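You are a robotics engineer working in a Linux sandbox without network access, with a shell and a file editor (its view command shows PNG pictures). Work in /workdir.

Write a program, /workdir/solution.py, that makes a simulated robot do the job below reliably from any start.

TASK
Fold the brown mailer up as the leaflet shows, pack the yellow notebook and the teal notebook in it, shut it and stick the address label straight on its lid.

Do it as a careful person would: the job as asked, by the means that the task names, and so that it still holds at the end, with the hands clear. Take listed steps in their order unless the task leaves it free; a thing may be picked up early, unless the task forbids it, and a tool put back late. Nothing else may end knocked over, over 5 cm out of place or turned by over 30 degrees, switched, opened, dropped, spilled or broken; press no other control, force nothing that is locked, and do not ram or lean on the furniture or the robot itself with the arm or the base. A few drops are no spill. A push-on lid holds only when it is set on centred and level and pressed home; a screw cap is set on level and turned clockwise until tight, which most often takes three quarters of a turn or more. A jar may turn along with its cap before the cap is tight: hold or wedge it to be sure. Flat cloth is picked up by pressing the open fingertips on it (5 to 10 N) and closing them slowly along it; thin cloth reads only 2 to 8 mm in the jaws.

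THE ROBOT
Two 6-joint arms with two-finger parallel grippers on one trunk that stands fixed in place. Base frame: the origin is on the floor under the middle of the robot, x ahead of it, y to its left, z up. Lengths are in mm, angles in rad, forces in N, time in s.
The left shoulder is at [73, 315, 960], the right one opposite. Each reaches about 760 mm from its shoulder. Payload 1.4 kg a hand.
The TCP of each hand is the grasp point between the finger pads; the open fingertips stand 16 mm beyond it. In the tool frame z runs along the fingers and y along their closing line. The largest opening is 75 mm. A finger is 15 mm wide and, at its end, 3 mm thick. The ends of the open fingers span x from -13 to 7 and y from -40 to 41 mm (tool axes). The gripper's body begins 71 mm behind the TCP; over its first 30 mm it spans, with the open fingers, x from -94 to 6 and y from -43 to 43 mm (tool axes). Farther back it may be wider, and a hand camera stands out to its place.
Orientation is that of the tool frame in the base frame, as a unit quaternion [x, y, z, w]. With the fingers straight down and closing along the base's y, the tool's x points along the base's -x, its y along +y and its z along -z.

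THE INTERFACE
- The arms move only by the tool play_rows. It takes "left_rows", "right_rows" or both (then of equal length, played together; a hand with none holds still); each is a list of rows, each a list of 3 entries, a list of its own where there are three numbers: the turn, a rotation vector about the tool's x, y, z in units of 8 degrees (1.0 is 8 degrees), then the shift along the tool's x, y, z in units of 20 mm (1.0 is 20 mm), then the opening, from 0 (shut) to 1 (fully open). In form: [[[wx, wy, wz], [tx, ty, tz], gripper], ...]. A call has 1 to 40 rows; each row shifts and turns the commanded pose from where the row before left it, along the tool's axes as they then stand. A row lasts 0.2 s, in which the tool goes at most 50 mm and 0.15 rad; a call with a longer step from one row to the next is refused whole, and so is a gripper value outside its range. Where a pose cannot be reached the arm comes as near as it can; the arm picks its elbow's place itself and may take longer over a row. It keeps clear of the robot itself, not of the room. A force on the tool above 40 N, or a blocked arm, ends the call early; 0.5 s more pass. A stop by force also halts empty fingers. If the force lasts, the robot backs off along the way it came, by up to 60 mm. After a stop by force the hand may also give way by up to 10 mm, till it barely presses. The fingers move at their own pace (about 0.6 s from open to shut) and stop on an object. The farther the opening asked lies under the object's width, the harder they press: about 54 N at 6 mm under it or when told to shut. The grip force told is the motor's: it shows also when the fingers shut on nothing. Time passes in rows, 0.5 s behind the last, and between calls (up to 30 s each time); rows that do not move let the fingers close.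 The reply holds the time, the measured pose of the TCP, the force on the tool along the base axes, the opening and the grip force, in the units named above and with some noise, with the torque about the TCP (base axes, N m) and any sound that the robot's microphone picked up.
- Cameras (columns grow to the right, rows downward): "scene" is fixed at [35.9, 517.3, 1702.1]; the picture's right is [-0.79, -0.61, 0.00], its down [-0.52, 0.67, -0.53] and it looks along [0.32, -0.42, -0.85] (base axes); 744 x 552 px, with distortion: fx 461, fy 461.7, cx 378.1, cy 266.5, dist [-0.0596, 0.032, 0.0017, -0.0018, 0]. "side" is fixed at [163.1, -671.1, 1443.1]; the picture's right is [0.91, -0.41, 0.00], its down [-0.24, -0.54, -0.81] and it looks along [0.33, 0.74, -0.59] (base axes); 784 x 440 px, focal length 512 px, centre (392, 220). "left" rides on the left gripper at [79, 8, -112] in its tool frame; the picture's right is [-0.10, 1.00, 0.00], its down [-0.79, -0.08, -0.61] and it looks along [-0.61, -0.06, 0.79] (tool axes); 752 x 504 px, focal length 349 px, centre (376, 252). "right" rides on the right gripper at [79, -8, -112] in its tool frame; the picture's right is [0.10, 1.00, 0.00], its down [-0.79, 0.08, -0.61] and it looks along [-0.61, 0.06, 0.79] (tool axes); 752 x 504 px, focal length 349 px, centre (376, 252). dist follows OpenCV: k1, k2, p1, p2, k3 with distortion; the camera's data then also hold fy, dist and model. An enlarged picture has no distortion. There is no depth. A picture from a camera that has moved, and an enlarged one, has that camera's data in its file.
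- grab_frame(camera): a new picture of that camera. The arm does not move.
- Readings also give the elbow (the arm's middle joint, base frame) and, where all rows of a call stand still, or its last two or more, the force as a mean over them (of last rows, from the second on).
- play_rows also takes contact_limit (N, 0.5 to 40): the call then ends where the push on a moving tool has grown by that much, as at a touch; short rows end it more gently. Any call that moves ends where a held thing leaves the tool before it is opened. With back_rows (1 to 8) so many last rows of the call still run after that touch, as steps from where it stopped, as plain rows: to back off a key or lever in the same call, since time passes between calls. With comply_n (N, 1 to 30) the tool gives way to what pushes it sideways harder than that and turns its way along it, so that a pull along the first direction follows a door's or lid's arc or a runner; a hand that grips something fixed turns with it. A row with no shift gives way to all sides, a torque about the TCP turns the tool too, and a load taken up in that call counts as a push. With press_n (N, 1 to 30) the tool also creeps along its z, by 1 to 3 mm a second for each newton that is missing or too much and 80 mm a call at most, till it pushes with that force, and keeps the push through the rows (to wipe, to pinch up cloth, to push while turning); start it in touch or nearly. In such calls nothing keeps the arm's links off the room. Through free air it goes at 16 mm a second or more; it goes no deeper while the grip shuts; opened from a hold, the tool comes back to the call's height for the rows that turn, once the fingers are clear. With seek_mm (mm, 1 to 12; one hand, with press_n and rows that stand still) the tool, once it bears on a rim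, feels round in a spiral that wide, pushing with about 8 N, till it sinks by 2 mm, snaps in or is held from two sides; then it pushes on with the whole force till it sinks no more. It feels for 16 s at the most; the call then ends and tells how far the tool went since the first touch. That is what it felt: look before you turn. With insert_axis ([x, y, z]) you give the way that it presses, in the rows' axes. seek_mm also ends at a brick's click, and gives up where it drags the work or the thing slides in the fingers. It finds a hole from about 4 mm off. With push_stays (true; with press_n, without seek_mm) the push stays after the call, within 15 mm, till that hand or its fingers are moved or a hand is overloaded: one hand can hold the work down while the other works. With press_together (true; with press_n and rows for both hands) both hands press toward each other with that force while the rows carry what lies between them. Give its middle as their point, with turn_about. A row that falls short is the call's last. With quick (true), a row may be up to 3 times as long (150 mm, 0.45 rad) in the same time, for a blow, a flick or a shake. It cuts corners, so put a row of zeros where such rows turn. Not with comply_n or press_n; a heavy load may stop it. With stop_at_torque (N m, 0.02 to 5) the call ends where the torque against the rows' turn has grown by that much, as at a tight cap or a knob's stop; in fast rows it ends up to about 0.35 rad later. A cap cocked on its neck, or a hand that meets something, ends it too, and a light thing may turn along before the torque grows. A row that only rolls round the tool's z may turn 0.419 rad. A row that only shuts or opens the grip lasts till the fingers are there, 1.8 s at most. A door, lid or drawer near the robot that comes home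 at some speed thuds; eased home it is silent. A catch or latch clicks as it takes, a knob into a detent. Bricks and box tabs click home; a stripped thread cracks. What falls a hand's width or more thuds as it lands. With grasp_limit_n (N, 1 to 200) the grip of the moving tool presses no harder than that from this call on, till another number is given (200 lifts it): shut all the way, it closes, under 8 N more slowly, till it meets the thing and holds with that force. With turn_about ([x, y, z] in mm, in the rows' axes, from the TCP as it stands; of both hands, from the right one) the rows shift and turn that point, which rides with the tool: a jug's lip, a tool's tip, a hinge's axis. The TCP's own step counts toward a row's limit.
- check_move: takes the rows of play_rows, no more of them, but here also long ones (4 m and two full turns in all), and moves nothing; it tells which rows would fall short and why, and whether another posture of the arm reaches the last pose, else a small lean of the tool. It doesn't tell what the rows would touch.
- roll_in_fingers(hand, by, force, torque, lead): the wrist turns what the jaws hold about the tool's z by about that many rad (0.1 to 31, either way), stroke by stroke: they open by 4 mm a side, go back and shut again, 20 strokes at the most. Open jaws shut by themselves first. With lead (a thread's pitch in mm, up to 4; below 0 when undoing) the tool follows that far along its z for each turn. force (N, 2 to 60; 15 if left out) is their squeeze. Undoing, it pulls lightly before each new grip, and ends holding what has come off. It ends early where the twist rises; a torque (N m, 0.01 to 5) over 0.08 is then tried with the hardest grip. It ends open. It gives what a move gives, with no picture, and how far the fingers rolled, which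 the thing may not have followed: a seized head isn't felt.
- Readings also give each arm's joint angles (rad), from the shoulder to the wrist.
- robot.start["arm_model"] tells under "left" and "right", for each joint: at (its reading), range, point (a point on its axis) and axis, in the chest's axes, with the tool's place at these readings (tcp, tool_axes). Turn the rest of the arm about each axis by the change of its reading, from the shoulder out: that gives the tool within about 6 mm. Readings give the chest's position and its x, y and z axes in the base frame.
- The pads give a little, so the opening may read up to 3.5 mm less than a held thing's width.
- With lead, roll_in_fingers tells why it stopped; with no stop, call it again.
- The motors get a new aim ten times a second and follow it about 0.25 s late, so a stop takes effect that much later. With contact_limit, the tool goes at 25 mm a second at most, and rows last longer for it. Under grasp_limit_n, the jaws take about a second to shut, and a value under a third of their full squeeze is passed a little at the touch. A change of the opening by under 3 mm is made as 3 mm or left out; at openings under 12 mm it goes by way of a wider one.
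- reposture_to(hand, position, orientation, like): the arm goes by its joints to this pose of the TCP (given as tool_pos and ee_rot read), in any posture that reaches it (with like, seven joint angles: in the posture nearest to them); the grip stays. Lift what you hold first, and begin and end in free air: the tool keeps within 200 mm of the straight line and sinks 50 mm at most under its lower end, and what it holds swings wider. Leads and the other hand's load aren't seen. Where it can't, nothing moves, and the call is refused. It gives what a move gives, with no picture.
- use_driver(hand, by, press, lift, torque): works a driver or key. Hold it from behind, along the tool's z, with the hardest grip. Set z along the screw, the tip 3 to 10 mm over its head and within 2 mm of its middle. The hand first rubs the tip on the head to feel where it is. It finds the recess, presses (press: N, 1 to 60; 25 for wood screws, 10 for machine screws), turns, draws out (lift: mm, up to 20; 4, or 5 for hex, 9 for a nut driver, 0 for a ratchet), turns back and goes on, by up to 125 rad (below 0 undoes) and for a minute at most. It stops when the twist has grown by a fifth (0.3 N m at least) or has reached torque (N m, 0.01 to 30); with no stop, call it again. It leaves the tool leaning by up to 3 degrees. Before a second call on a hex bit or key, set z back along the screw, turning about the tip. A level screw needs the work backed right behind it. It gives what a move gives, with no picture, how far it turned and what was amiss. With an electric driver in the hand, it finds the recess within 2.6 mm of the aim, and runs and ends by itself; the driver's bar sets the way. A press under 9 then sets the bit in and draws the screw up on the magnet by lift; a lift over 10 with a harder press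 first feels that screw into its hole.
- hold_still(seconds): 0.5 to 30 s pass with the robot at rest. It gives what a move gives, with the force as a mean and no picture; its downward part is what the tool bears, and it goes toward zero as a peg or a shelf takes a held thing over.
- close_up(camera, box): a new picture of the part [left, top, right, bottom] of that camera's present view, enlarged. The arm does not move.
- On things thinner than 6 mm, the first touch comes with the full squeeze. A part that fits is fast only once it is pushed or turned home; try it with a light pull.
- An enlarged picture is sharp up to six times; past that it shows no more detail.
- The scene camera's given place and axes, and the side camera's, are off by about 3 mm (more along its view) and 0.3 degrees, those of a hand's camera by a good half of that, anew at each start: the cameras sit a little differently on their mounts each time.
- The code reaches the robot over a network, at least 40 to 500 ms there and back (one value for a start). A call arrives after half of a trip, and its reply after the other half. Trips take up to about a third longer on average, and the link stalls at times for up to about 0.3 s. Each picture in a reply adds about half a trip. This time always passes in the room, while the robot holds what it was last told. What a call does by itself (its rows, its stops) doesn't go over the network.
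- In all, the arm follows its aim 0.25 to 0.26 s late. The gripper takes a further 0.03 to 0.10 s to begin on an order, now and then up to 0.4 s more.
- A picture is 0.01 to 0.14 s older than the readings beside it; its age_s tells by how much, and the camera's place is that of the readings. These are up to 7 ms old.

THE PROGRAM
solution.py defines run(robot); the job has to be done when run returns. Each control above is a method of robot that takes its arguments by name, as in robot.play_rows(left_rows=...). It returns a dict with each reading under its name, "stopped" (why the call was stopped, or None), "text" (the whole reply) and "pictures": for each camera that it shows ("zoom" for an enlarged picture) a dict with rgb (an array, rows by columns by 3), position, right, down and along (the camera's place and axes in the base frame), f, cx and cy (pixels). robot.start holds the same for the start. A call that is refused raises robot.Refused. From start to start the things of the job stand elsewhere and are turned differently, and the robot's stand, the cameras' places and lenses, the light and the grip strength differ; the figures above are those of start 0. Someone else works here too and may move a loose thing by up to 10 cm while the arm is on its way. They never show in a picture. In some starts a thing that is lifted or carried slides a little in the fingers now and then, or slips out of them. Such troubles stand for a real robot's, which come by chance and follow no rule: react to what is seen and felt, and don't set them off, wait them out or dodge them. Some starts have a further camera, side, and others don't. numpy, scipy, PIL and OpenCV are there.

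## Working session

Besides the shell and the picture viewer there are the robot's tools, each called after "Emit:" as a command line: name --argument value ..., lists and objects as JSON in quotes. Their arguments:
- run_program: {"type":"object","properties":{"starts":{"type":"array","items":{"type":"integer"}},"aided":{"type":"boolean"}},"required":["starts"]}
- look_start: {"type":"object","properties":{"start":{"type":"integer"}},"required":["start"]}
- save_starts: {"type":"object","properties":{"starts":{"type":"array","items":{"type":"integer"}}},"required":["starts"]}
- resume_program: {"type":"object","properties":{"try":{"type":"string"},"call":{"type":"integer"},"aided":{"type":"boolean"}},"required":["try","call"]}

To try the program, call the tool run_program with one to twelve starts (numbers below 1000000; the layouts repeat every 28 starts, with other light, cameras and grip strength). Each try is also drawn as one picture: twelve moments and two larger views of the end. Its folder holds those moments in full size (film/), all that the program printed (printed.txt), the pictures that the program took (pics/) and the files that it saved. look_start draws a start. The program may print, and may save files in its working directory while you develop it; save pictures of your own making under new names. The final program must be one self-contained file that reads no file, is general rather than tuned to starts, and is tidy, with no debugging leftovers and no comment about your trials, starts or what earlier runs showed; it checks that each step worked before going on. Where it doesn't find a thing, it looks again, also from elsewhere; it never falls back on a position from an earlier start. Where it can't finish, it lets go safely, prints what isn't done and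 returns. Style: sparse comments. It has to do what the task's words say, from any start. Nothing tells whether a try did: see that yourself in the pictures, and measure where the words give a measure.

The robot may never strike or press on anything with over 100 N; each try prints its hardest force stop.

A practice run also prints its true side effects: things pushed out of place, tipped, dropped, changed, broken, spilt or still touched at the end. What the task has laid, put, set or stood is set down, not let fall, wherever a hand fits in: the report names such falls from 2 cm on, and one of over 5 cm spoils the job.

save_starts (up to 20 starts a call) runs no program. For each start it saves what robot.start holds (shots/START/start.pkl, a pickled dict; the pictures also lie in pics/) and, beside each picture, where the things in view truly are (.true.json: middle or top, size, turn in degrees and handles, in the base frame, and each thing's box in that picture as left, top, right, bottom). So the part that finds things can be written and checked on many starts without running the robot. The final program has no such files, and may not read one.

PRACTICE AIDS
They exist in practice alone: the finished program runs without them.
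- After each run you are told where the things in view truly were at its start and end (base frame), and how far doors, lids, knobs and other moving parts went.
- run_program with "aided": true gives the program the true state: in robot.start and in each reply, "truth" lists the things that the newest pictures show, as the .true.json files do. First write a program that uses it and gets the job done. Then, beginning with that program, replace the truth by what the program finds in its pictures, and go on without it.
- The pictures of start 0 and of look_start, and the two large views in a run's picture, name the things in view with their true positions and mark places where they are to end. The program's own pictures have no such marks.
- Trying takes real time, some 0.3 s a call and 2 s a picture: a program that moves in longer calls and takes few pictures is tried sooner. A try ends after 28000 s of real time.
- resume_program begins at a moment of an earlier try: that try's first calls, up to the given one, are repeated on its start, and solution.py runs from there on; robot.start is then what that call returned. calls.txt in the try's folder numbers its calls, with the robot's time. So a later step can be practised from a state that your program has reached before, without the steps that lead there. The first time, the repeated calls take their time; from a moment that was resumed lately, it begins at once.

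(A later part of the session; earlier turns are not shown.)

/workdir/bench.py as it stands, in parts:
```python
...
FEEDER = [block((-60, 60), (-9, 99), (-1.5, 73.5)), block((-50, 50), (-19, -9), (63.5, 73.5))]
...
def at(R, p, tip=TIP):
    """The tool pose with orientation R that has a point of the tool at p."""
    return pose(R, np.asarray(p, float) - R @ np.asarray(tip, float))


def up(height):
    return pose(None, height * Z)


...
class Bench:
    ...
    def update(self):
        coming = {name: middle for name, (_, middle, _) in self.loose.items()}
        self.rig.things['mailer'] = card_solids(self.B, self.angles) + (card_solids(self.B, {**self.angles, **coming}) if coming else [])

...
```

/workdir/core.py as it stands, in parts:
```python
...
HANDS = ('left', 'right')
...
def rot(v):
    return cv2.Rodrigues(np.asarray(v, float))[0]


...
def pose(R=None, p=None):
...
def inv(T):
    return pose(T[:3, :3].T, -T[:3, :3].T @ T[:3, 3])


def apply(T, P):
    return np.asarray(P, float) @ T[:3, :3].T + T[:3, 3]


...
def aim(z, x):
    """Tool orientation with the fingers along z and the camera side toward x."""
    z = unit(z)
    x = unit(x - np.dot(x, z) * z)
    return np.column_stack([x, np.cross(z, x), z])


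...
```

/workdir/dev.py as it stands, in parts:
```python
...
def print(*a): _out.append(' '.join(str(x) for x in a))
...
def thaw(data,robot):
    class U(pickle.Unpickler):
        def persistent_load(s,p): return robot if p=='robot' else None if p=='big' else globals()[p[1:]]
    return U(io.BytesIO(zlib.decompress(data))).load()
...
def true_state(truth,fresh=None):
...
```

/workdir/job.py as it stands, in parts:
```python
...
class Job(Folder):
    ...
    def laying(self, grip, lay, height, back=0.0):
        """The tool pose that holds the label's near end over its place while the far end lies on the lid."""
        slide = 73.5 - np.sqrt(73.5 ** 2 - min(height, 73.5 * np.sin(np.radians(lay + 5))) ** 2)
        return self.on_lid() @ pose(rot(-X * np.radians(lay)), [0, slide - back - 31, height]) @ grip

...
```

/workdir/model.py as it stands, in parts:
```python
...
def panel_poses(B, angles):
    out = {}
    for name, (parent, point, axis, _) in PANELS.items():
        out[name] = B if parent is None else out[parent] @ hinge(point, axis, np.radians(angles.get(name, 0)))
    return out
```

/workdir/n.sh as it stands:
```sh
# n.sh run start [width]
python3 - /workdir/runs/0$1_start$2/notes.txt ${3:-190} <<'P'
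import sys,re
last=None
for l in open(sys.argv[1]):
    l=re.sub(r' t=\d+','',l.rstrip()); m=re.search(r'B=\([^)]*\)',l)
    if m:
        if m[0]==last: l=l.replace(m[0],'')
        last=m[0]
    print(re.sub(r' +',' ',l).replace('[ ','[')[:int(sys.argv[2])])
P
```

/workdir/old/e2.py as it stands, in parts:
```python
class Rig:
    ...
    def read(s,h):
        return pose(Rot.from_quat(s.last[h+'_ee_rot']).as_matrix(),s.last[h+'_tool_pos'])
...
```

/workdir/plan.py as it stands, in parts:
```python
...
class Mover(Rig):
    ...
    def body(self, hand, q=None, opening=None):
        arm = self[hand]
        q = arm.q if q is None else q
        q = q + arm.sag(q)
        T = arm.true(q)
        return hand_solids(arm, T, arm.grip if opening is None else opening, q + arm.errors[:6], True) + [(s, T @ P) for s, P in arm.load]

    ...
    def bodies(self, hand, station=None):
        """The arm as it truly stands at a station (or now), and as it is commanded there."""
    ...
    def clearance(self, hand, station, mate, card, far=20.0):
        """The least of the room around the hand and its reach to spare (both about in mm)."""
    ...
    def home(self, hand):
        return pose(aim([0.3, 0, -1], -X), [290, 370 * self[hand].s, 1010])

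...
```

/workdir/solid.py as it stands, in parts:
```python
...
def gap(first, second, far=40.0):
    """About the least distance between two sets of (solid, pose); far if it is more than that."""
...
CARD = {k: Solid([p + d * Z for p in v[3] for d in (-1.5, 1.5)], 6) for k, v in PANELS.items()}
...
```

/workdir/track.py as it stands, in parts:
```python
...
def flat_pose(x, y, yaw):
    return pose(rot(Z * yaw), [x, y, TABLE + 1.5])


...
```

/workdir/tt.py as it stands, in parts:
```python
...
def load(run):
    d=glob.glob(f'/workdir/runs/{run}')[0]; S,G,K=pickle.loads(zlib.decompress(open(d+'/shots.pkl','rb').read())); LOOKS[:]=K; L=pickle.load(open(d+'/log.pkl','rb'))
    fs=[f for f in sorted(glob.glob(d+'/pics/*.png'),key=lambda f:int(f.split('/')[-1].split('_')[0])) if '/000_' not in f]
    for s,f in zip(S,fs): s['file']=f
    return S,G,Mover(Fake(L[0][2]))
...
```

```bash
cd /workdir && grep -h -o 'blocked ([^)]*)' runs/0[67]*/notes.txt | sort | uniq -c; cat blk.py; cat > /tmp/b1.py <<'E'
import sys,glob,pickle
sys.path.insert(0,'/workdir'); sys.argv=sys.argv[:1]
from off import *
for d,ns in (('074_start54',(275,362)),('074_start38',(338,354)),('074_start46',(290,)),('074_start41',range(270,280))):
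    d='runs/'+d; L=pickle.load(open(d+'/log.pkl','rb'))
    ck=sorted(glob.glob(d+'/ck_5_*.pkl'))[-1]
    job=thaw(open(ck,'rb').read(),None)[0]; T={}
    for i,(name,k,r) in enumerate(L):
        for t in r.get('truth',[]): T[t['name']]=t
        if i in ns and 'left_rows' in k:
            a=job.rig['left']; 
            B,A=true_state(T,{t['name'] for t in r.get('truth',[])}); B=job.G@B
            a.update(L[i-1][2]); q0=a.q.copy(); a.update(r)
            parts=job.rig.body('left')
            print(d,i,len(k['left_rows']),a.q.round(2),'elbow',np.round(r['left_elbow']),bool(r['stopped']))
            for nm,p in (('hand',parts[:13]),('wrist',parts[13:16]),('fore',parts[16:17]),('upper',parts[17:20])):
                g={kk:round(gap(p,[(CARD[kk],P)],60)) for kk,P in panel_poses(B,A).items()}
                g.update({kk:round(gap(p,v,60)) for kk,v in job.rig.things.items() if kk!='mailer'})
                print('   ',nm,{kk:v for kk,v in g.items() if v<60})
E
python /tmp/b1.py
```

```text
     22 blocked (forearm on something outside)
     10 blocked (hand on something outside)
import sys,pickle,glob,re
sys.argv=sys.argv[:1]
from off import *
rows=[]
for d in sorted(glob.glob('runs/0[67]*_start*')):
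    if int(d[5:8])<60: continue
    try: L=pickle.load(open(d+'/log.pkl','rb'))
    except Exception: continue
    if L[0][2]['t']>1: continue
    C={h:Chain(h) for h in HANDS}; fk=lambda h,r:C[h].fk(np.delete(r[h+'_joint angles'],2))
    cmd={h:fk(h,L[0][2]) for h in HANDS}; last=L[0][2]
    for i,(n,k,r) in enumerate(L[1:],1):
        if n!='play_rows': continue
        st=r['stopped']; m=re.search(r'row (\d+)',st or '')
        for h in HANDS:
            if h+'_rows' not in k: continue
            R=k[h+'_rows'][:int(m[1])] if m else k[h+'_rows']
            for w,t,g in R: cmd[h]=cmd[h]@pose(rot(np.radians(8)*np.array(w)),20*np.array(t))
            T=fk(h,last if st and m and int(m[1])<3 else r); D=inv(T)@cmd[h]
            rows.append((d[5:],i,h,len(R),np.linalg.norm(D[:3,3]),np.linalg.norm(rotvec(D[:3,:3])),'blocked' in (st or ''),np.array(r[h+'_wrist_force'])))
        if st or 'out of reach' in r['text']: break
        last=r
for r in rows:
    if r[6]: print('BLK',r[0],r[1],r[2],r[3],round(r[4]),round(r[5],3))
ok=sorted([r for r in rows if not r[6]],key=lambda r:-r[5])
for r in ok[:25]: print(r[0],r[1],r[2],r[3],round(r[4]),round(r[5],3),r[7])
print()
for r in sorted(ok,key=lambda r:-r[4])[:12]: print(r[0],r[1],r[2],r[3],round(r[4]),round(r[5],3),r[7])
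runs/074_start54 275 9 [0.7 0.8 1.5 0.7 1.9 0.1] elbow [ 225.  169. 1142.] True
    hand {'floor': 44, 'front': 18, 'back': 35, 'lid': 15, 'tuck': 38, 'fearL': 17, 'bearL': 39, 'outerL': 15, 'topL': 10, 'innerL': 7, 'wingL': 4}
    wrist {'lid': 9, 'tuck': -3, 'wingL': 12}
    fore {}
    upper {'stand': 9}
runs/074_start54 362 10 [0.7 0.8 1.4 0.7 1.9 0.1] elbow [ 228.  166. 1138.] True
    hand {'floor': 45, 'front': 17, 'back': 35, 'lid': 14, 'tuck': 26, 'fearL': 17, 'bearL': 39, 'outerL': 15, 'topL': 10, 'innerL': 7, 'wingL': 3}
    wrist {'lid': 8, 'tuck': -4, 'wingL': 11}
    fore {}
    upper {'stand': 9}
runs/074_start38 338 12 [0.4 0.5 2.  0.5 1.9 0.3] elbow [ 194.  245. 1192.] True
    hand {'floor': 42, 'front': 18, 'back': 31, 'lid': 16, 'tuck': 30, 'fearL': 14, 'bearL': 34, 'outerL': 12, 'topL': 7, 'innerL': 5, 'wingL': 5}
    wrist {'lid': 11, 'tuck': 11, 'wingL': 9}
    fore {}
    upper {'stand': 7}
runs/074_start38 354 11 [0.5 0.7 1.9 0.7 2.2 0.4] elbow [ 216.  207. 1169.] False
    hand {'floor': 34, 'front': 6, 'back': 17, 'lid': 4, 'tuck': 34, 'fearL': 9, 'bearL': 23, 'outerL': 9, 'topL': 6, 'innerL': 1, 'wingL': 5}
    wrist {'lid': 13, 'tuck': 13, 'wingR': 55, 'wingL': 43}
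    fore {}
    upper {'stand': 7}
runs/074_start46 290 12 [0.6 0.7 1.7 0.9 2.2 0.6] elbow [ 225.  189. 1155.] False
    hand {'floor': 34, 'front': 6, 'back': 16, 'lid': 5, 'tuck': 29, 'fearL': 9, 'bearL': 21, 'outerL': 13, 'topL': 10, 'innerL': 4, 'wingL': 4}
    wrist {'back': 42, 'lid': 4, 'tuck': 2, 'wingR': 45, 'wingL': 46}
    fore {'tuck': 54}
    upper {'stand': 8}
runs/074_start41 270 1 [0.6 0.7 1.7 0.5 1.6 0.5] elbow [ 216.  195. 1164.] False
    hand {'floor': 52, 'front': 30, 'back': 41, 'lid': 38, 'tuck': 46, 'fearL': 18, 'bearL': 37, 'outerL': 15, 'topL': 9, 'innerL': -1, 'wingL': 15, 'holder': 55}
    wrist {'lid': 20, 'tuck': 23, 'wingL': 12}
    fore {}
    upper {'stand': 7}
runs/074_start41 271 11 [0.8 1.1 1.  1.3 2.2 0.7] elbow [ 230.  110. 1081.] False
    hand {'floor': 35, 'front': 7, 'back': 15, 'lid': 5, 'tuck': 33, 'fearL': 10, 'bearL': 21, 'outerL': 11, 'topL': 8, 'innerL': 3, 'wingL': 4}
    wrist {'back': 47, 'lid': 3, 'tuck': 3, 'wingR': 48, 'wingL': 42}
    fore {}
    upper {'stand': 7}
runs/074_start41 272 16 [0.6 0.6 1.7 0.7 1.6 0.5] elbow [ 199.  209. 1180.] False
    hand {'front': 56, 'lid': 40, 'tuck': 46, 'fearL': 34, 'outerL': 41, 'topL': 41, 'innerL': 32, 'wingL': 14}
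    wrist {'lid': 48, 'tuck': 40}
    fore {}
    upper {'stand': 7}
runs/074_start41 273 21 [-0.3 -0.2  1.9  1.2  1.5 -0.3] elbow [  25.  289. 1218.] False
    hand {}
    wrist {}
    fore {}
    upper {'stand': 8}
runs/074_start41 274 14 [0.3 0.4 1.6 0.8 0.8 0.5] elbow [ 180.  257. 1201.] False
    hand {}
    wrist {}
    fore {}
    upper {'stand': 8}
```

```bash
cd /workdir && for s in 41 38 29 31; do echo "### $s"; bash n.sh 74 $s 170 | awk '/== pack/{n++} n>=1; /== fold a wing/{exit}' | grep -E '^(found|gripped|above|rung 8|rung -26|rung -39|fit|packed)' | sed -E 's/B=\([^)]*\)//; s/ F=\[[^]]*\]//; s/#[0-9]+ //'; done
```

```text
### 41
fit left [0.6 -12.4 -16.6 8.3] 20.0
gripped  front=92 |l e=[-3.3 3.6 1.6] w=3
found notebook holder [424.5 221.8 761.5] -4.9 [0.8] teal [3.4 -1.7 0. ] yellow [3.5 -2. 0. ]
found notebook holder [423.9 222.8 761.5] -4.9 [0.79, 0.98] teal [2.8 -0.7 0. ] yellow [2.8 -0.9 0. ]
fit left [20.] 20.0
gripped [-218.1 6.6 53.5] tilt90 |l e=[-1.2 -3.4 -1.6] w=7
above [0. 6.4 96.5] tilt129 |l e=[-4.3 -4.7 -5.2] w=7
rung 8 [-0.4 19.4 39.5] tilt131  |l e=[-2.2 -4.5 -3.1] w=14
rung -26 [0.7 17.4 11.5] tilt173  front=90 |l e=[-1.7 -3.3 6. ] w=60
rung -39 [0.7 15.4 5.5] tilt180  |l e=[0.7 1.3 3.1] w=60
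rung -39 [0.8 14.4 5.5] tilt180  |l e=[-1.8 -0.4 0.3] w=60
packed teal 0.999897
found notebook holder [422.4 221. 761.5] -4.9 [0.98] yellow [1.5 -2.9 0. ]
found notebook holder [416.4 222.3 761.5] -9.7 [0.99, 0.67] yellow [-2. -2.3 0. ]
fit left [20.] 20.0
gripped [-273. 9. 53.5] tilt90  |l e=[-2.3 -1.8 -3.2] w=7
above [4.1 8.8 101.5] tilt129 |l e=[-3.9 -3.6 -5.9] w=7
rung 8 [4.7 22.9 46.5] tilt132  |l e=[-0.6 -3. -2.1] w=14
rung -26 [4.9 13.9 16.5] tilt175  |l e=[-1.7 -5.2 -2.7] w=61
rung -39 [4.9 13.9 12.5] tilt180 |l e=[-0.6 -1.4 0.5] w=61
rung -39 [4.9 13.9 12.5] tilt180 |l e=[-0.3 -1. -0.7] w=61
packed yellow 0.9925815
### 38
found notebook holder [313.9 445.8 761.5] -20.6 [0.99] teal [6.7 0.4 0. ] yellow [6.9 0.7 0. ]
found notebook holder [312.6 445.2 761.5] -19.4 [0.99, 0.89] teal [6.3 -0.7 0. ] yellow [5.3 -0.4 0. ]
fit left [20.] 20.0
gripped [-352.8 -111.2 53.5] tilt90  |l e=[0.6 -1. -1.5] w=7
above [-1.4 9.5 97.5] tilt129  |l e=[-1.5 -4.1 -5.8] w=7
rung 8 [-0.6 23.5 40.5] tilt129  |l e=[-0.3 -2.9 -2.9] w=14
rung -26 [-0.5 20.5 12.5] tilt171  |l e=[0.5 -1.5 3.4] w=61
rung -39 [-0.5 17.5 5.5] tilt180  |l e=[2.6 1.5 1.4] w=60
rung -39 [-0.5 17.5 5.5] tilt180  |l e=[-0.9 -0.9 -0.3] w=61
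packed teal 0.7714286
found notebook holder [305.4 444.4 761.5] -19.4 [0.98] yellow [-1.2 -3.5 0. ]
found notebook holder [307.3 443.8 761.5] -19.4 [0.98, 0.95] yellow [0.8 -3.5 0. ]
fit left [4.5] 20.0
gripped [-405.2 -90.2 53.5] tilt89  |l e=[-0.4 -2.2 -3. ] w=6
above [4.6 10.6 107.5] tilt129  |l e=[-2.3 -1.5 -3.6] w=6
rung 8 [4.5 24.6 47.5] tilt129  |l e=[-0.1 -1.7 -2.4] w=14
rung -26 [4.5 16.6 19.5] tilt172  |l e=[-0.8 -3.7 -2.6] w=61
rung -39 [4.5 16.6 12.5] tilt180 |l e=[1.8 -0.6 1.6] w=61
rung -39 [4.5 16.6 12.5] tilt180  |l e=[-0.3 0. 1.1] w=61
packed yellow 0.999334
### 29
found notebook holder [559.5 247.7 761.5] -3.7 [0.94] teal [4.8 3. 0. ] yellow [4.3 2.9 0. ]
found notebook holder [553.9 242.3 761.5] -3.7 [0.85, 0.77] teal [-0.5 -2.7 0. ] yellow [-0.9 -2.9 0. ]
fit left [20.] 20.0
gripped [-271.6 147.9 53.5] tilt90  |l e=[-1.6 -1. -0.6] w=7
above [0.1 8.4 97.5] tilt129  |l e=[-5.1 -2.7 -3.8] w=7
rung 8 [2.2 22.4 39.5] tilt130  |l e=[-1.3 -1.7 -1.3] w=14
rung -26 [2.2 16.4 12.5] tilt170  |l e=[-1.3 -2.9 4.9] w=62
rung -39 [2.1 14.4 5.5] tilt180  |l e=[-0.4 2.1 2.9] w=61
rung -39 [2.1 14.4 5.5] tilt180  |l e=[-1.4 0.4 -0.3] w=62
packed teal 0.88821155
found notebook holder [553. 244.3 761.5] -6.0 [1.0] yellow [-0.8 -0.9 0. ]
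found notebook holder [554.4 246. 761.5] -3.7 [0.98, 0.99] yellow [-0.7 0.9 0. ]
fit left [20.] 20.0
gripped [-326.8 151.1 53.5] tilt90 |l e=[1. -2. -0.6] w=7
above [-326.8 151.1 53.5] tilt90 |l e=[-5.1 -2.5 -4.8] w=7
rung 8 [2.7 23.8 46.5] tilt130  |l e=[-1. -0.8 -1.2] w=14
rung -26 [2.7 14.8 18.5] tilt172  |l e=[-1.4 -3.4 -1.1] w=61
rung -39 [2.7 14.8 12.5] tilt180  |l e=[0.2 0.4 2.4] w=61
rung -39 [2.7 14.8 12.5] tilt180 |l e=[-0.2 -1. -0.5] w=61
packed yellow 0.71333694
### 31
found notebook holder [376.1 258.9 761.5] 4.9 [0.98] teal [-0.7 -6. 0. ] yellow [-0.5 -6.2 0. ]
found notebook holder [379.8 263.1 761.5] 4.9 [0.98, 0.51] teal [3.4 -2.1 0. ] yellow [3.6 -2.3 0. ]
fit left [20.] 20.0
gripped [-307.2 -24. 53.5] tilt90  |l e=[-0.7 -2.2 -3.3] w=6
above [-0.9 7. 100.5] tilt129  |l e=[-3.5 -2.9 -3.2] w=6
rung 8 [-1.8 21. 39.5] tilt130  |l e=[-1. -2.6 -3.7] w=14
rung -26 [-1.8 15. 12.5] tilt170  |l e=[-1.1 -3.9 2.8] w=61
rung -39 [-1.8 15. 12.5] tilt170  |l e=[0.7 1.3 0.9] w=61
rung -39 [-0.8 14. 5.5] tilt180  |l e=[-0.9 -2.1 -0.5] w=61
packed teal 0.7167659
found notebook holder [373.3 264. 761.5] 4.9 [0.99] yellow [-2.8 -0.9 0. ]
found notebook holder [375.7 264.2 761.5] 4.9 [0.97, 0.51] yellow [-0.5 -0.9 0. ]
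fit left [20.] 20.0
gripped [-362.2 -28.6 53.5] tilt89  |l e=[0.3 -4. -4.9] w=7
above [5.3 6.8 107.5] tilt129  |l e=[-3.2 -1.9 -5.8] w=7
rung 8 [5.5 20.8 47.5] tilt130  |l e=[-0.3 -4. -4.4] w=14
rung -26 [5.4 13.8 18.5] tilt172  |l e=[-0.7 -4.1 -4.2] w=61
rung -39 [5.4 13.8 12.5] tilt180  |l e=[-0.2 -1. -0.9] w=61
rung -39 [5.4 13.8 12.5] tilt180 |l e=[-0.8 -0.5 -2.3] w=61
packed yellow 0.9982074Exception ignored on flushing sys.stdout:
BrokenPipeError: [Errno 32] Broken pipe
Exception ignored on flushing sys.stdout:
BrokenPipeError: [Errno 32] Broken pipe
```

```bash
cd /workdir && cat > nb.py <<'E'
import sys,glob,pickle
args=sys.argv[1:]; sys.argv=sys.argv[:1]
from off import *
for d in args:
    print(d); d='runs/'+d; L=pickle.load(open(d+'/log.pkl','rb')); T={}; last=None
    for i,(name,k,r) in enumerate(L):
        for t in r.get('truth',[]): T[t['name']]=t
        fr={t['name'] for t in r.get('truth',[])}
        if 'yellow notebook' in fr and T['yellow notebook']['centre'][2]<777:
            B,A=true_state(T,fr); p=apply(inv(B),T['yellow notebook']['centre']); q=apply(inv(B),T['teal notebook']['centre'])
            if last is None or np.abs(p-last).max()>1.5:
                last=p; print(i,name,[(h[0],len(k[h+'_rows']),(np.array(r[h+'_wrist_force'])@B[:3,:3]).round().tolist()) for h in HANDS if h+'_rows' in k],p.round(1),q.round(1),'yaw',T['yellow notebook']['yaw'],'B',B[:2,3].round(1))
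E
python nb.py 074_start31 074_start41 074_start38 074_start29 071_start27 071_start20
```

```text
074_start31
352 play_rows [('l', 2, [-5.0, -5.0, -0.0])] [ 4.  13.6 12.5] [-1.  13.7  5.5] yaw 0.0 B [413.3 -68.2]
365 play_rows [('l', 1, [0.0, 7.0, 1.0])] [ 2.  13.7 12.5] [-2.  13.8  5.5] yaw 0.0 B [413.2 -68.2]
373 play_rows [('l', 26, [1.0, 3.0, 0.0])] [ 0.2 12.8 12.5] [-2.8 12.8  5.5] yaw 0.0 B [413.2 -68. ]
394 play_rows [('r', 37, [2.0, -2.0, -1.0])] [ 2.8 14.4 12.5] [-2.2 14.4  5.5] yaw 0.0 B [412.6 -68.3]
401 play_rows [('r', 37, [-2.0, -5.0, -0.0])] [ 4.8 14.4 12.5] [-0.2 13.4  5.5] yaw 0.0 B [412.6 -68.3]
406 hold_still [] [ 6.8 14.4 12.5] [-0.2 14.4  5.5] yaw 0.0 B [412.6 -68.3]
420 play_rows [('r', 4, [3.0, -4.0, -0.0])] [ 8.8 14.2 12.5] [ 0.8 14.2  5.5] yaw 0.0 B [412.8 -68.2]
436 play_rows [('l', 11, [-3.0, -2.0, 16.0])] [10.8 14.2 12.5] [ 1.8 14.2  5.5] yaw 0.0 B [412.8 -68.2]
439 play_rows [('r', 1, [0.0, -0.0, 1.0])] [12.8 14.2 12.5] [ 2.8 14.2  5.5] yaw 0.0 B [412.8 -68.2]
441 play_rows [('r', 7, [-1.0, 1.0, 0.0])] [14.5 14.  12.5] [ 3.5 13.8  5.5] yaw -1.0 B [412.3 -70.2]
467 play_rows [('r', 3, [0.0, -2.0, 10.0])] [15.2 13.8 14.5] [ 4.2 13.5  5.5] yaw -1.0 B [408.6 -70.5]
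470 play_rows [('r', 17, [3.0, -4.0, -3.0])] [14.3 11.8 12.5] [ 1.2 13.5  5.5] yaw -2.0 B [408.6 -70.5]
074_start41
374 play_rows [('l', 2, [-2.0, -2.0, 1.0])] [ 4.6 14.5 12.5] [ 0.6 14.4  5.5] yaw -1.0 B [408.6 -20.1]
387 play_rows [('l', 6, [-0.0, 0.0, 1.0])] [ 2.7 14.5 12.5] [-0.3 14.4  5.5] yaw -1.0 B [408.6 -19.9]
390 play_rows [('l', 10, [4.0, 5.0, -1.0])] [ 1.  14.5 12.5] [-1.  14.4  5.5] yaw -1.0 B [408.6 -19.7]
402 play_rows [('l', 4, [1.0, 5.0, -0.0])] [-1.4 14.2 12.5] [-2.4 14.2  5.5] yaw -2.0 B [408.8 -20. ]
416 play_rows [('r', 1, [0.0, 0.0, -0.0])] [ 0.5 14.4 12.5] [-1.5 14.3  5.5] yaw -2.0 B [408.7 -20. ]
420 play_rows [('r', 4, [-2.0, 2.0, -0.0])] [ 2.5 14.4 12.5] [-0.5 14.3  5.5] yaw -2.0 B [408.7 -20. ]
429 hold_still [] [ 4.5 14.2 12.5] [ 0.5 14.1  5.5] yaw -2.0 B [408.9 -20. ]
444 play_rows [('r', 6, [-1.0, 2.0, 2.0])] [ 6.5 14.  12.5] [ 1.5 13.8  5.5] yaw -2.0 B [409.2 -20. ]
447 play_rows [('r', 7, [-3.0, 3.0, -0.0])] [ 8.4 13.9 12.5] [ 1.4 13.7  4.5] yaw -2.0 B [409.3 -20.2]
074_start38
444 play_rows [('l', 2, [-2.0, -3.0, -1.0])] [ 4.9 14.2 12.5] [-2.1 14.2  5.5] yaw 0.0 B [419.8  66.9]
459 play_rows [('l', 37, [-2.0, -0.0, -2.0])] [ 2.9 14.3 12.5] [-3.1 14.3  5.5] yaw 0.0 B [419.7  66.9]
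471 hold_still [] [ 1.1 14.3 12.5] [-3.9 14.3  5.5] yaw 0.0 B [419.7  67. ]
488 play_rows [('r', 10, [-4.0, 3.0, 0.0])] [ 2.9 13.3 12.5] [-3.1 13.3  5.5] yaw 0.0 B [419.7  67. ]
511 play_rows [('r', 17, [1.0, -2.0, 1.0])] [ 4.9 13.3 12.5] [-2.1 13.3  5.5] yaw 1.0 B [419.7  67. ]
519 play_rows [('l', 10, [0.0, 0.0, -3.0])] [ 6.9 13.2 12.5] [-1.1 13.2  5.5] yaw 1.0 B [419.8  66.9]
533 play_rows [('r', 33, [2.0, -2.0, 3.0])] [ 8.9 12.3 12.5] [-1.1 13.3  5.5] yaw 1.0 B [419.7  67. ]
074_start29
360 play_rows [('l', 2, [-4.0, -4.0, 1.0])] [ 1.9 14.3 12.5] [ 2.9 13.3  5.5] yaw 0.0 B [409.7 -56. ]
373 play_rows [('l', 1, [-0.0, -3.0, 0.0])] [ 0.1 14.3 12.5] [ 2.1 13.3  5.5] yaw 0.0 B [409.7 -56. ]
381 play_rows [('l', 22, [0.0, -3.0, -0.0])] [-1.9 13.3 12.5] [ 1.1 13.3  5.5] yaw 0.0 B [409.7 -56. ]
389 play_rows [('r', 10, [1.0, -3.0, -2.0])] [-3.9 13.2 12.5] [ 0.1 13.2  5.5] yaw 0.0 B [409.8 -55.9]
402 play_rows [('r', 37, [2.0, -0.0, -2.0])] [-2.1 14.3 12.5] [ 0.9 14.3  5.5] yaw 0.0 B [409.7 -56. ]
416 play_rows [('r', 6, [-2.0, -4.0, -0.0])] [-0.1 14.3 12.5] [ 1.9 14.3  5.5] yaw 0.0 B [409.7 -56. ]
431 play_rows [('r', 33, [1.0, -2.0, 4.0])] [ 1.7 14.2 12.5] [ 2.7 14.3  5.5] yaw -1.0 B [408.8 -57. ]
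485 play_rows [('l', 3, [2.0, 6.0, -3.0])] [ 3.2 13.4 12.5] [ 3.2 13.4  5.5] yaw -2.0 B [402.8 -57.3]
071_start27
415 play_rows [('l', 2, [-3.0, -4.0, 1.0])] [ 3.3 14.3 12.5] [ 2.3 13.3  5.5] yaw 1.0 B [413.6 -13.1]
433 play_rows [('l', 10, [4.0, 5.0, 1.0])] [ 2.4 12.3 12.5] [ 2.4 13.3  5.5] yaw 1.0 B [413.6 -12.9]
474 play_rows [('r', 4, [-1.0, 3.0, -0.0])] [ 4.  12.2 12.5] [ 3.  12.2  5.5] yaw 1.0 B [413.7 -13.2]
071_start20
384 play_rows [('l', 2, [-7.0, -9.0, 1.0])] [-1.8 14.3 12.5] [ 3.2 13.4  5.5] yaw -1.0 B [435.7 -65.6]
398 play_rows [('l', 6, [-1.0, 1.0, 1.0])] [-3.9 14.2 12.5] [ 2.1 13.3  5.5] yaw -1.0 B [435.8 -65.7]
400 play_rows [('l', 37, [-4.0, -1.0, 1.0])] [-5.6 14.2 12.5] [ 1.4 13.3  5.5] yaw -1.0 B [435.7 -65.5]
408 play_rows [('l', 13, [-3.0, 5.0, -0.0])] [-7.6 14.2 12.5] [ 0.4 13.3  5.5] yaw -1.0 B [435.7 -65.5]
413 play_rows [('l', 4, [0.0, 4.0, -0.0])] [-9.2 13.5 12.5] [-1.2 13.6  5.5] yaw -1.0 B [436.4 -66. ]
425 play_rows [('l', 17, [0.0, -3.0, -1.0])] [-11.   13.6  12.5] [-2.  13.7  5.5] yaw -1.0 B [436.2 -65.9]
428 play_rows [('l', 6, [-2.0, -3.0, 0.0])] [-13.2  13.4  12.5] [-3.2 13.5  5.5] yaw -1.0 B [436.4 -66. ]
430 hold_still [] [-15.2  13.4  12.5] [-4.2 13.5  5.5] yaw -1.0 B [436.4 -66. ]
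443 play_rows [('l', 1, [2.0, 2.0, 2.0])] [-15.1  13.2  14.5] [-3.1 13.2  7.5] yaw 0.0 B [439.8 -66.1]
445 play_rows [('l', 1, [0.0, -1.0, -0.0])] [-14.7  13.5  12.5] [-3.6 12.7  5.5] yaw -2.0 B [434.2  -9.4]
459 play_rows [('r', 4, [-2.0, 6.0, -0.0])] [-12.9  14.   12.5] [-2.8 13.2  5.5] yaw -1.0 B [433.7  -9.5]
472 play_rows [('l', 10, [-0.0, 0.0, -2.0])] [-10.7  13.6  12.5] [-1.7 12.8  5.5] yaw -1.0 B [434.2  -9.4]
487 play_rows [('r', 33, [0.0, -3.0, 2.0])] [-8.8 13.6 12.5] [-0.8 12.7  5.5] yaw -1.0 B [434.3  -9.6]
547 play_rows [('r', 4, [0.0, 0.0, -2.0])] [-8.6 12.  12.5] [-0.6 12.4  5.5] yaw -3.0 B [426.6 -10. ]
```

```bash
cd /workdir && mkdir -p old/ctx18 && cp *.py old/ctx18/; cat off.py | head -80; ls runs/074_start31; cat > lb.py <<'E'
import sys,glob,pickle
sys.argv=sys.argv[:1]
from off import *
job=thaw(open(glob.glob('runs/074_start31/ck_13_*.pkl')[0],'rb').read(),None)[0]
rig=job.rig; hand='right'
job.feeder=flat_pose(404.8,-491.5,np.radians(-53.5)); rig.things['feeder']=[(p,job.feeder) for p in FEEDER]
grip = lambda slant, camera: at(rot(Z * np.radians(slant)) @ aim(Y, camera * X), 0 * Z)
taking = lambda G, pitch, bend, shift=0 * Z: job.feeder @ pose(None, np.add([0, bend, 73.5], shift)) @ pose(rot(-X * np.radians(pitch))) @ pose(None, (-31 - bend) * Y) @ G
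mate = rig.bodies('left', (rig.home('left'), 1, 0 * Z))
for camera in (1,-1):
  for slant in (-60,-45,-30,-15,0,15,25,35,45):
    G=grip(slant,camera); row=[]
    for pitch in (12,24,36,48,60,70):
        row.append([round(rig.clearance(hand,(T,o,0*Z),mate,[])) for T,o in [(taking(G, pitch, -31), 0.48), (taking(G, pitch, -31) @ up(-30), 0.48), (taking(G, pitch, -18, [0, -25, 45]), 0)]])
    print(camera,slant,' '.join('/'.join(map(str,r)) for r in row),'| lay',[min(round(rig.clearance(hand,(job.laying(G,lay,*p),0,0*Z),mate,[])) for p in ((6, 0), (75, 0), (10, 30))) for lay in (15,25,35,45,53)])
E
python lb.py
```

```text
"""off.py layouts [last step] : dry run with true places; env F = slice of frames to draw, V = views, Q = quiet"""
import sys,os,pickle,glob,json,mk,builtins,ut
from draw import *
exec(mk.source('st.py',None)); print=builtins.print
Arm.bent=lambda a:a.goal if a.goal is not None else a.true()
class Fake:
    Refused=Exception
    def __init__(s,start): s.start=start; s.r=dict(start,stopped=None,text=''); s.r.pop('truth',None); s.T={}; s.n=0; s.truth={}
    def play_rows(s,**k):
        r=s.r=dict(s.r); s.n+=1
        for h in HANDS:
            T=s.T.setdefault(h,Chain(h).fk(np.delete(r[h+'_joint angles'],2)))
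            for w,t,g in k.get(h+'_rows',[]):
                if np.linalg.norm(t)*20>50.01 or np.linalg.norm(w)*np.radians(8)>.1501: print('  !! ROW TOO LONG',h)
                if not 0<=g<=1: print('  !! BAD OPENING',g)
                T=T@pose(rot(np.radians(8)*np.array(w)),20*np.array(t)); r[h+'_gripper_width']=75*g
            s.T[h]=T; r[h+'_joint angles']=np.insert(PL[h][0] if h in PL else Chain(h).ik(T)[0],2,0)
        r['heard']='click'; r['right_grasp_force']=3; r['t']+=.7+.2*len(k.get('left_rows') or k.get('right_rows')); return r
    def hold_still(s,seconds): s.r['t']+=seconds; return s.r
JOB=[]; PL={}; CM={}; WORST={}; BAD={}; FILM=[]
_drive=Rig.drive
def drive(rig,plans,*a,**k):
    for h in HANDS: PL.setdefault(h,(rig[h].q,rig[h].grip))
    n=len(next(iter(plans.values())))
    for i in range((n-1)%2,n,2):
        for h in plans: PL[h]=plans[h][i][:2]
        S={h:rig.body(h,*PL[h]) for h in HANDS}
        for h in plans: CM[h]=rig[h].command(plans[h][i][0],plans[h][i][2],0)
        C={h:hand_solids(rig[h],CM.get(h,rig[h].cmd),PL[h][1],whole=True) for h in HANDS}
        v={'hands':(gap(S['left'],S['right'],9),5),'cmd hands':(gap(C['left'],C['right'],9),3),'cmd stand':(min(gap(C[h][:17],STAND,9) for h in plans),3),'cmd margin':(min(100*rig[h].margin(CM[h]) for h in plans),1)}
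        for h in plans:
            v.update({f'{h} {n}':(gap(S[h][:17],p,9),2) for n,p in rig.things.items() if n!='mailer'})
            v.update({h+' wall':(rig.wall-corners(S[h])[:,1].max(),-1.5),h+' table':(lowest(S[h])-760,-.9),h+' slack':(100*rig[h].slack(rig[h].true(PL[h][0]+rig[h].sag(PL[h][0]))),2)})
        for n,(x,lim) in v.items():
            if x<lim:
                if x<WORST.get(n,99): BAD[n]=(S,rig.things.get('mailer',[]))
                WORST[n]=round(float(min(x,WORST.get(n,99))),1)
    return _drive(rig,plans,*a,**k)
Rig.drive=drive
def note(s,tag,*h):
    if WORST: print('   ',tag,'!!',WORST); WORST.clear()
    if tag!='end': FILM.append((tag,{h:s.rig.body(h) for h in HANDS},s.rig.things['mailer']+s.rig.things['holder']+s.rig.things['feeder'],s.B))
def shot(tag,S,M,B,view): return draw([(S['left'][:17]+S['left'][20:],(200,120,90)),(S['right'][:17]+S['right'][20:],(110,190,110)),(M,(110,160,215))],B,view,title=tag)
def why(rig,hand,station,mate,card):
    a=rig[hand]; T=inv(a.stand(a.errors))@station[0]; q=a.ik(T)[0]-a.errors[:6]; m=np.minimum(q-a.LO,a.HI-q)
    real,told=rig.bodies(hand,station)
    v={f'j{m.argmin()+1}':100*m.min(),'reach':100*(q[2]-.55) if a.ik(T)[1]<0 else -31-a.ik(T)[1]}
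    v.update({n:gap(real[:17]+real[20:],p) for n,p in rig.things.items() if n!='mailer'})
    v.update(mate=gap(real[:17]+real[20:],mate[0]),cmdmate=gap(told[:19],mate[1][:19]),cmdstand=gap(told[:17],STAND),self=gap(told[:13],told[17:20]),table=lowest(real[8:17])-755,wall=rig.wall-corners(real)[:,1].max(),
        twist=200*(.42-np.linalg.norm(rotvec(real[8][1][:3,:3].T@told[8][1][:3,:3]))))
    if station[2][2]<-3: v['rim']=apply(station[0],TIP)[0]-rig.rim-6
    for c in card: v['card '+[k for k in CARD if CARD[k] is c[0]][0]]=5+2*gap(real[:17],[c])
    return {k:round(float(x)) for k,x in v.items() if x<9}
_fit=Mover.fit
def fit(rig,hand,make,best,spread):
    mark,x=_fit(rig,hand,make,best,spread)
    w=[why(rig,hand,*m) for m in make(*x)]
    if any(w): print('    why',hand,x,w)
    return mark,x
_way=Mover.way_to
def way_to(rig,hand,T,opening,margin=14.,n=0):
    t=time.time(); w=_way(rig,hand,T,opening,margin,n)
    if w is None:
        a=rig[hand]; out=[]
        for q in (a.q,a.joints_for(T)):
            p=rig.body(hand,q,opening); m=p[:17]+p[20:]
            v={n:gap(m,x) for n,x in rig.things.items()}; v.update(mate=gap(m,rig.body(other(hand))),own=gap(p[:13],p[17:20]),floor=lowest(m)-rig.floor,depth=rig.depth-corners(m)[:,0].max())
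            out.append((np.round(q,2).tolist(),{k:round(x) for k,x in v.items() if x<20}))
        print('    no way',hand,margin,round(time.time()-t),*out); BAD['way']=({hand:rig.body(hand,a.joints_for(T),opening),other(hand):rig.body(other(hand))},sum(rig.things.values(),[]))
    return w
Mover.way_to=way_to
RIMS={}
def places(n):
    t=ut.truth(n); a,b=(np.array(t[c+' notebook']['centre'][:2]) for c in ('teal','yellow')); l=t['address label']
    return true_state(t)[0],flat_pose(*(a+b)/2,np.arctan2(*(b-a)[::-1])-np.pi/2),flat_pose(*l['centre'][:2],np.radians(l['yaw']))
class Dry(Dev):
    note=note; told=told_label=found=glanced=lambda *a:''
    def begin(s,what,attempt): s.note('end'); print(f"== {what} {attempt} #{s.rig.robot.n} t={s.rig.reply['t']:.0f} cpu={time.process_time()-s.cpu:.0f}")
    def survey(s):
        rig=s.rig; s.B,s.holder,s.feeder=places(s.layout); s.update(); s.stock(); rig.things['feeder']=[(p,s.feeder) for p in FEEDER]; s.widen(rig.things['mailer']); rig.clear(); s.widen(rig.things['holder'])
calls.txt
ck_0_66.pkl
ck_10_387.pkl
ck_11_432.pkl
ck_12_450.pkl
ck_13_476.pkl
ck_1_87.pkl
ck_2_141.pkl
ck_3_170.pkl
ck_4_191.pkl
ck_5_243.pkl
ck_6_266.pkl
ck_7_312.pkl
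ck_8_335.pkl
ck_9_359.pkl
film
film.png
log.pkl
notes.txt
pics
printed.txt
shots.pkl
solution.py
1 -60 -119/-142/-103 -101/-124/-76 -82/-101/-46 -61/-74/-61 -73/-71/-77 -85/-82/-88 | lay [-126, -115, -107, -101, -98]
1 -45 -100/-113/-70 -66/-74/-39 -53/-56/-59 -67/-70/-73 -79/-80/-84 -87/-86/-91 | lay [-73, -53, -45, -45, -51]
1 -30 -48/-42/-40 -59/-72/-70 -76/-86/-86 -86/-93/-94 -92/-95/-99 -95/-96/-100 | lay [-5, 5, 20, 20, 20]
1 -15 -95/-135/-131 -110/-134/-130 -113/-127/-126 -112/-121/-122 -110/-115/-117 -107/-109/-112 | lay [-24, -11, 15, 20, 20]
1 0 -67/-46/-50 -103/-86/-88 -123/-110/-111 -140/-128/-128 -128/-134/-135 -120/-123/-125 | lay [-38, -15, 14, 20, 20]
1 15 -32/-44/-50 -64/-56/-56 -92/-84/-84 -113/-107/-106 -131/-126/-125 -132/-136/-137 | lay [-39, -17, 13, 20, 20]
1 25 -57/-68/-70 -50/-48/-53 -77/-72/-72 -101/-96/-95 -121/-117/-116 -140/-134/-132 | lay [-57, -16, 13, 20, 20]
1 35 -79/-94/-90 -61/-75/-76 -67/-63/-65 -91/-87/-86 -112/-110/-109 -129/-127/-126 | lay [-85, -42, 12, 20, 20]
1 45 -105/-127/-113 -88/-119/-101 -77/-102/-92 -83/-92/-87 -105/-103/-102 -123/-121/-120 | lay [-106, -68, 6, 16, 20]
-1 -60 -91/-106/-63 -63/-73/6 -34/-36/17 7/7/20 4/11/20 1/10/20 | lay [-87, -81, -79, -102, -120]
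-1 -45 -50/-51/10 12/18/20 11/19/20 9/18/20 5/17/20 2/15/20 | lay [-48, -80, -109, -133, -141]
-1 -30 11/13/20 13/16/20 11/20/20 9/20/20 6/20/20 3/20/20 | lay [-103, -134, -132, -127, -114]
-1 -15 11/18/18 13/20/20 11/20/20 9/20/20 8/20/20 5/20/20 | lay [-106, -103, -97, -90, -84]
-1 0 14/17/11 13/20/20 11/20/20 9/20/20 8/20/20 6/20/20 | lay [-32, -49, -56, -58, -57]
-1 15 -58/-74/-75 7/-39/-44 11/10/3 9/19/12 8/20/14 5/20/13 | lay [-82, -14, 1, -34, -36]
-1 25 -107/-111/-119 -63/-92/-80 -41/-61/-61 -30/-48/-50 3/-44/-47 2/-45/-48 | lay [-103, -59, 9, 7, 4]
-1 35 -116/-119/-126 -99/-103/-111 -87/-91/-99 -79/-84/-91 -74/-79/-87 -73/-78/-85 | lay [-109, -73, -30, 15, 12]
-1 45 -122/-124/-131 -109/-112/-119 -98/-102/-109 -91/-95/-102 -86/-90/-98 -85/-88/-96 | lay [-104, -75, -40, 13, 18]
```

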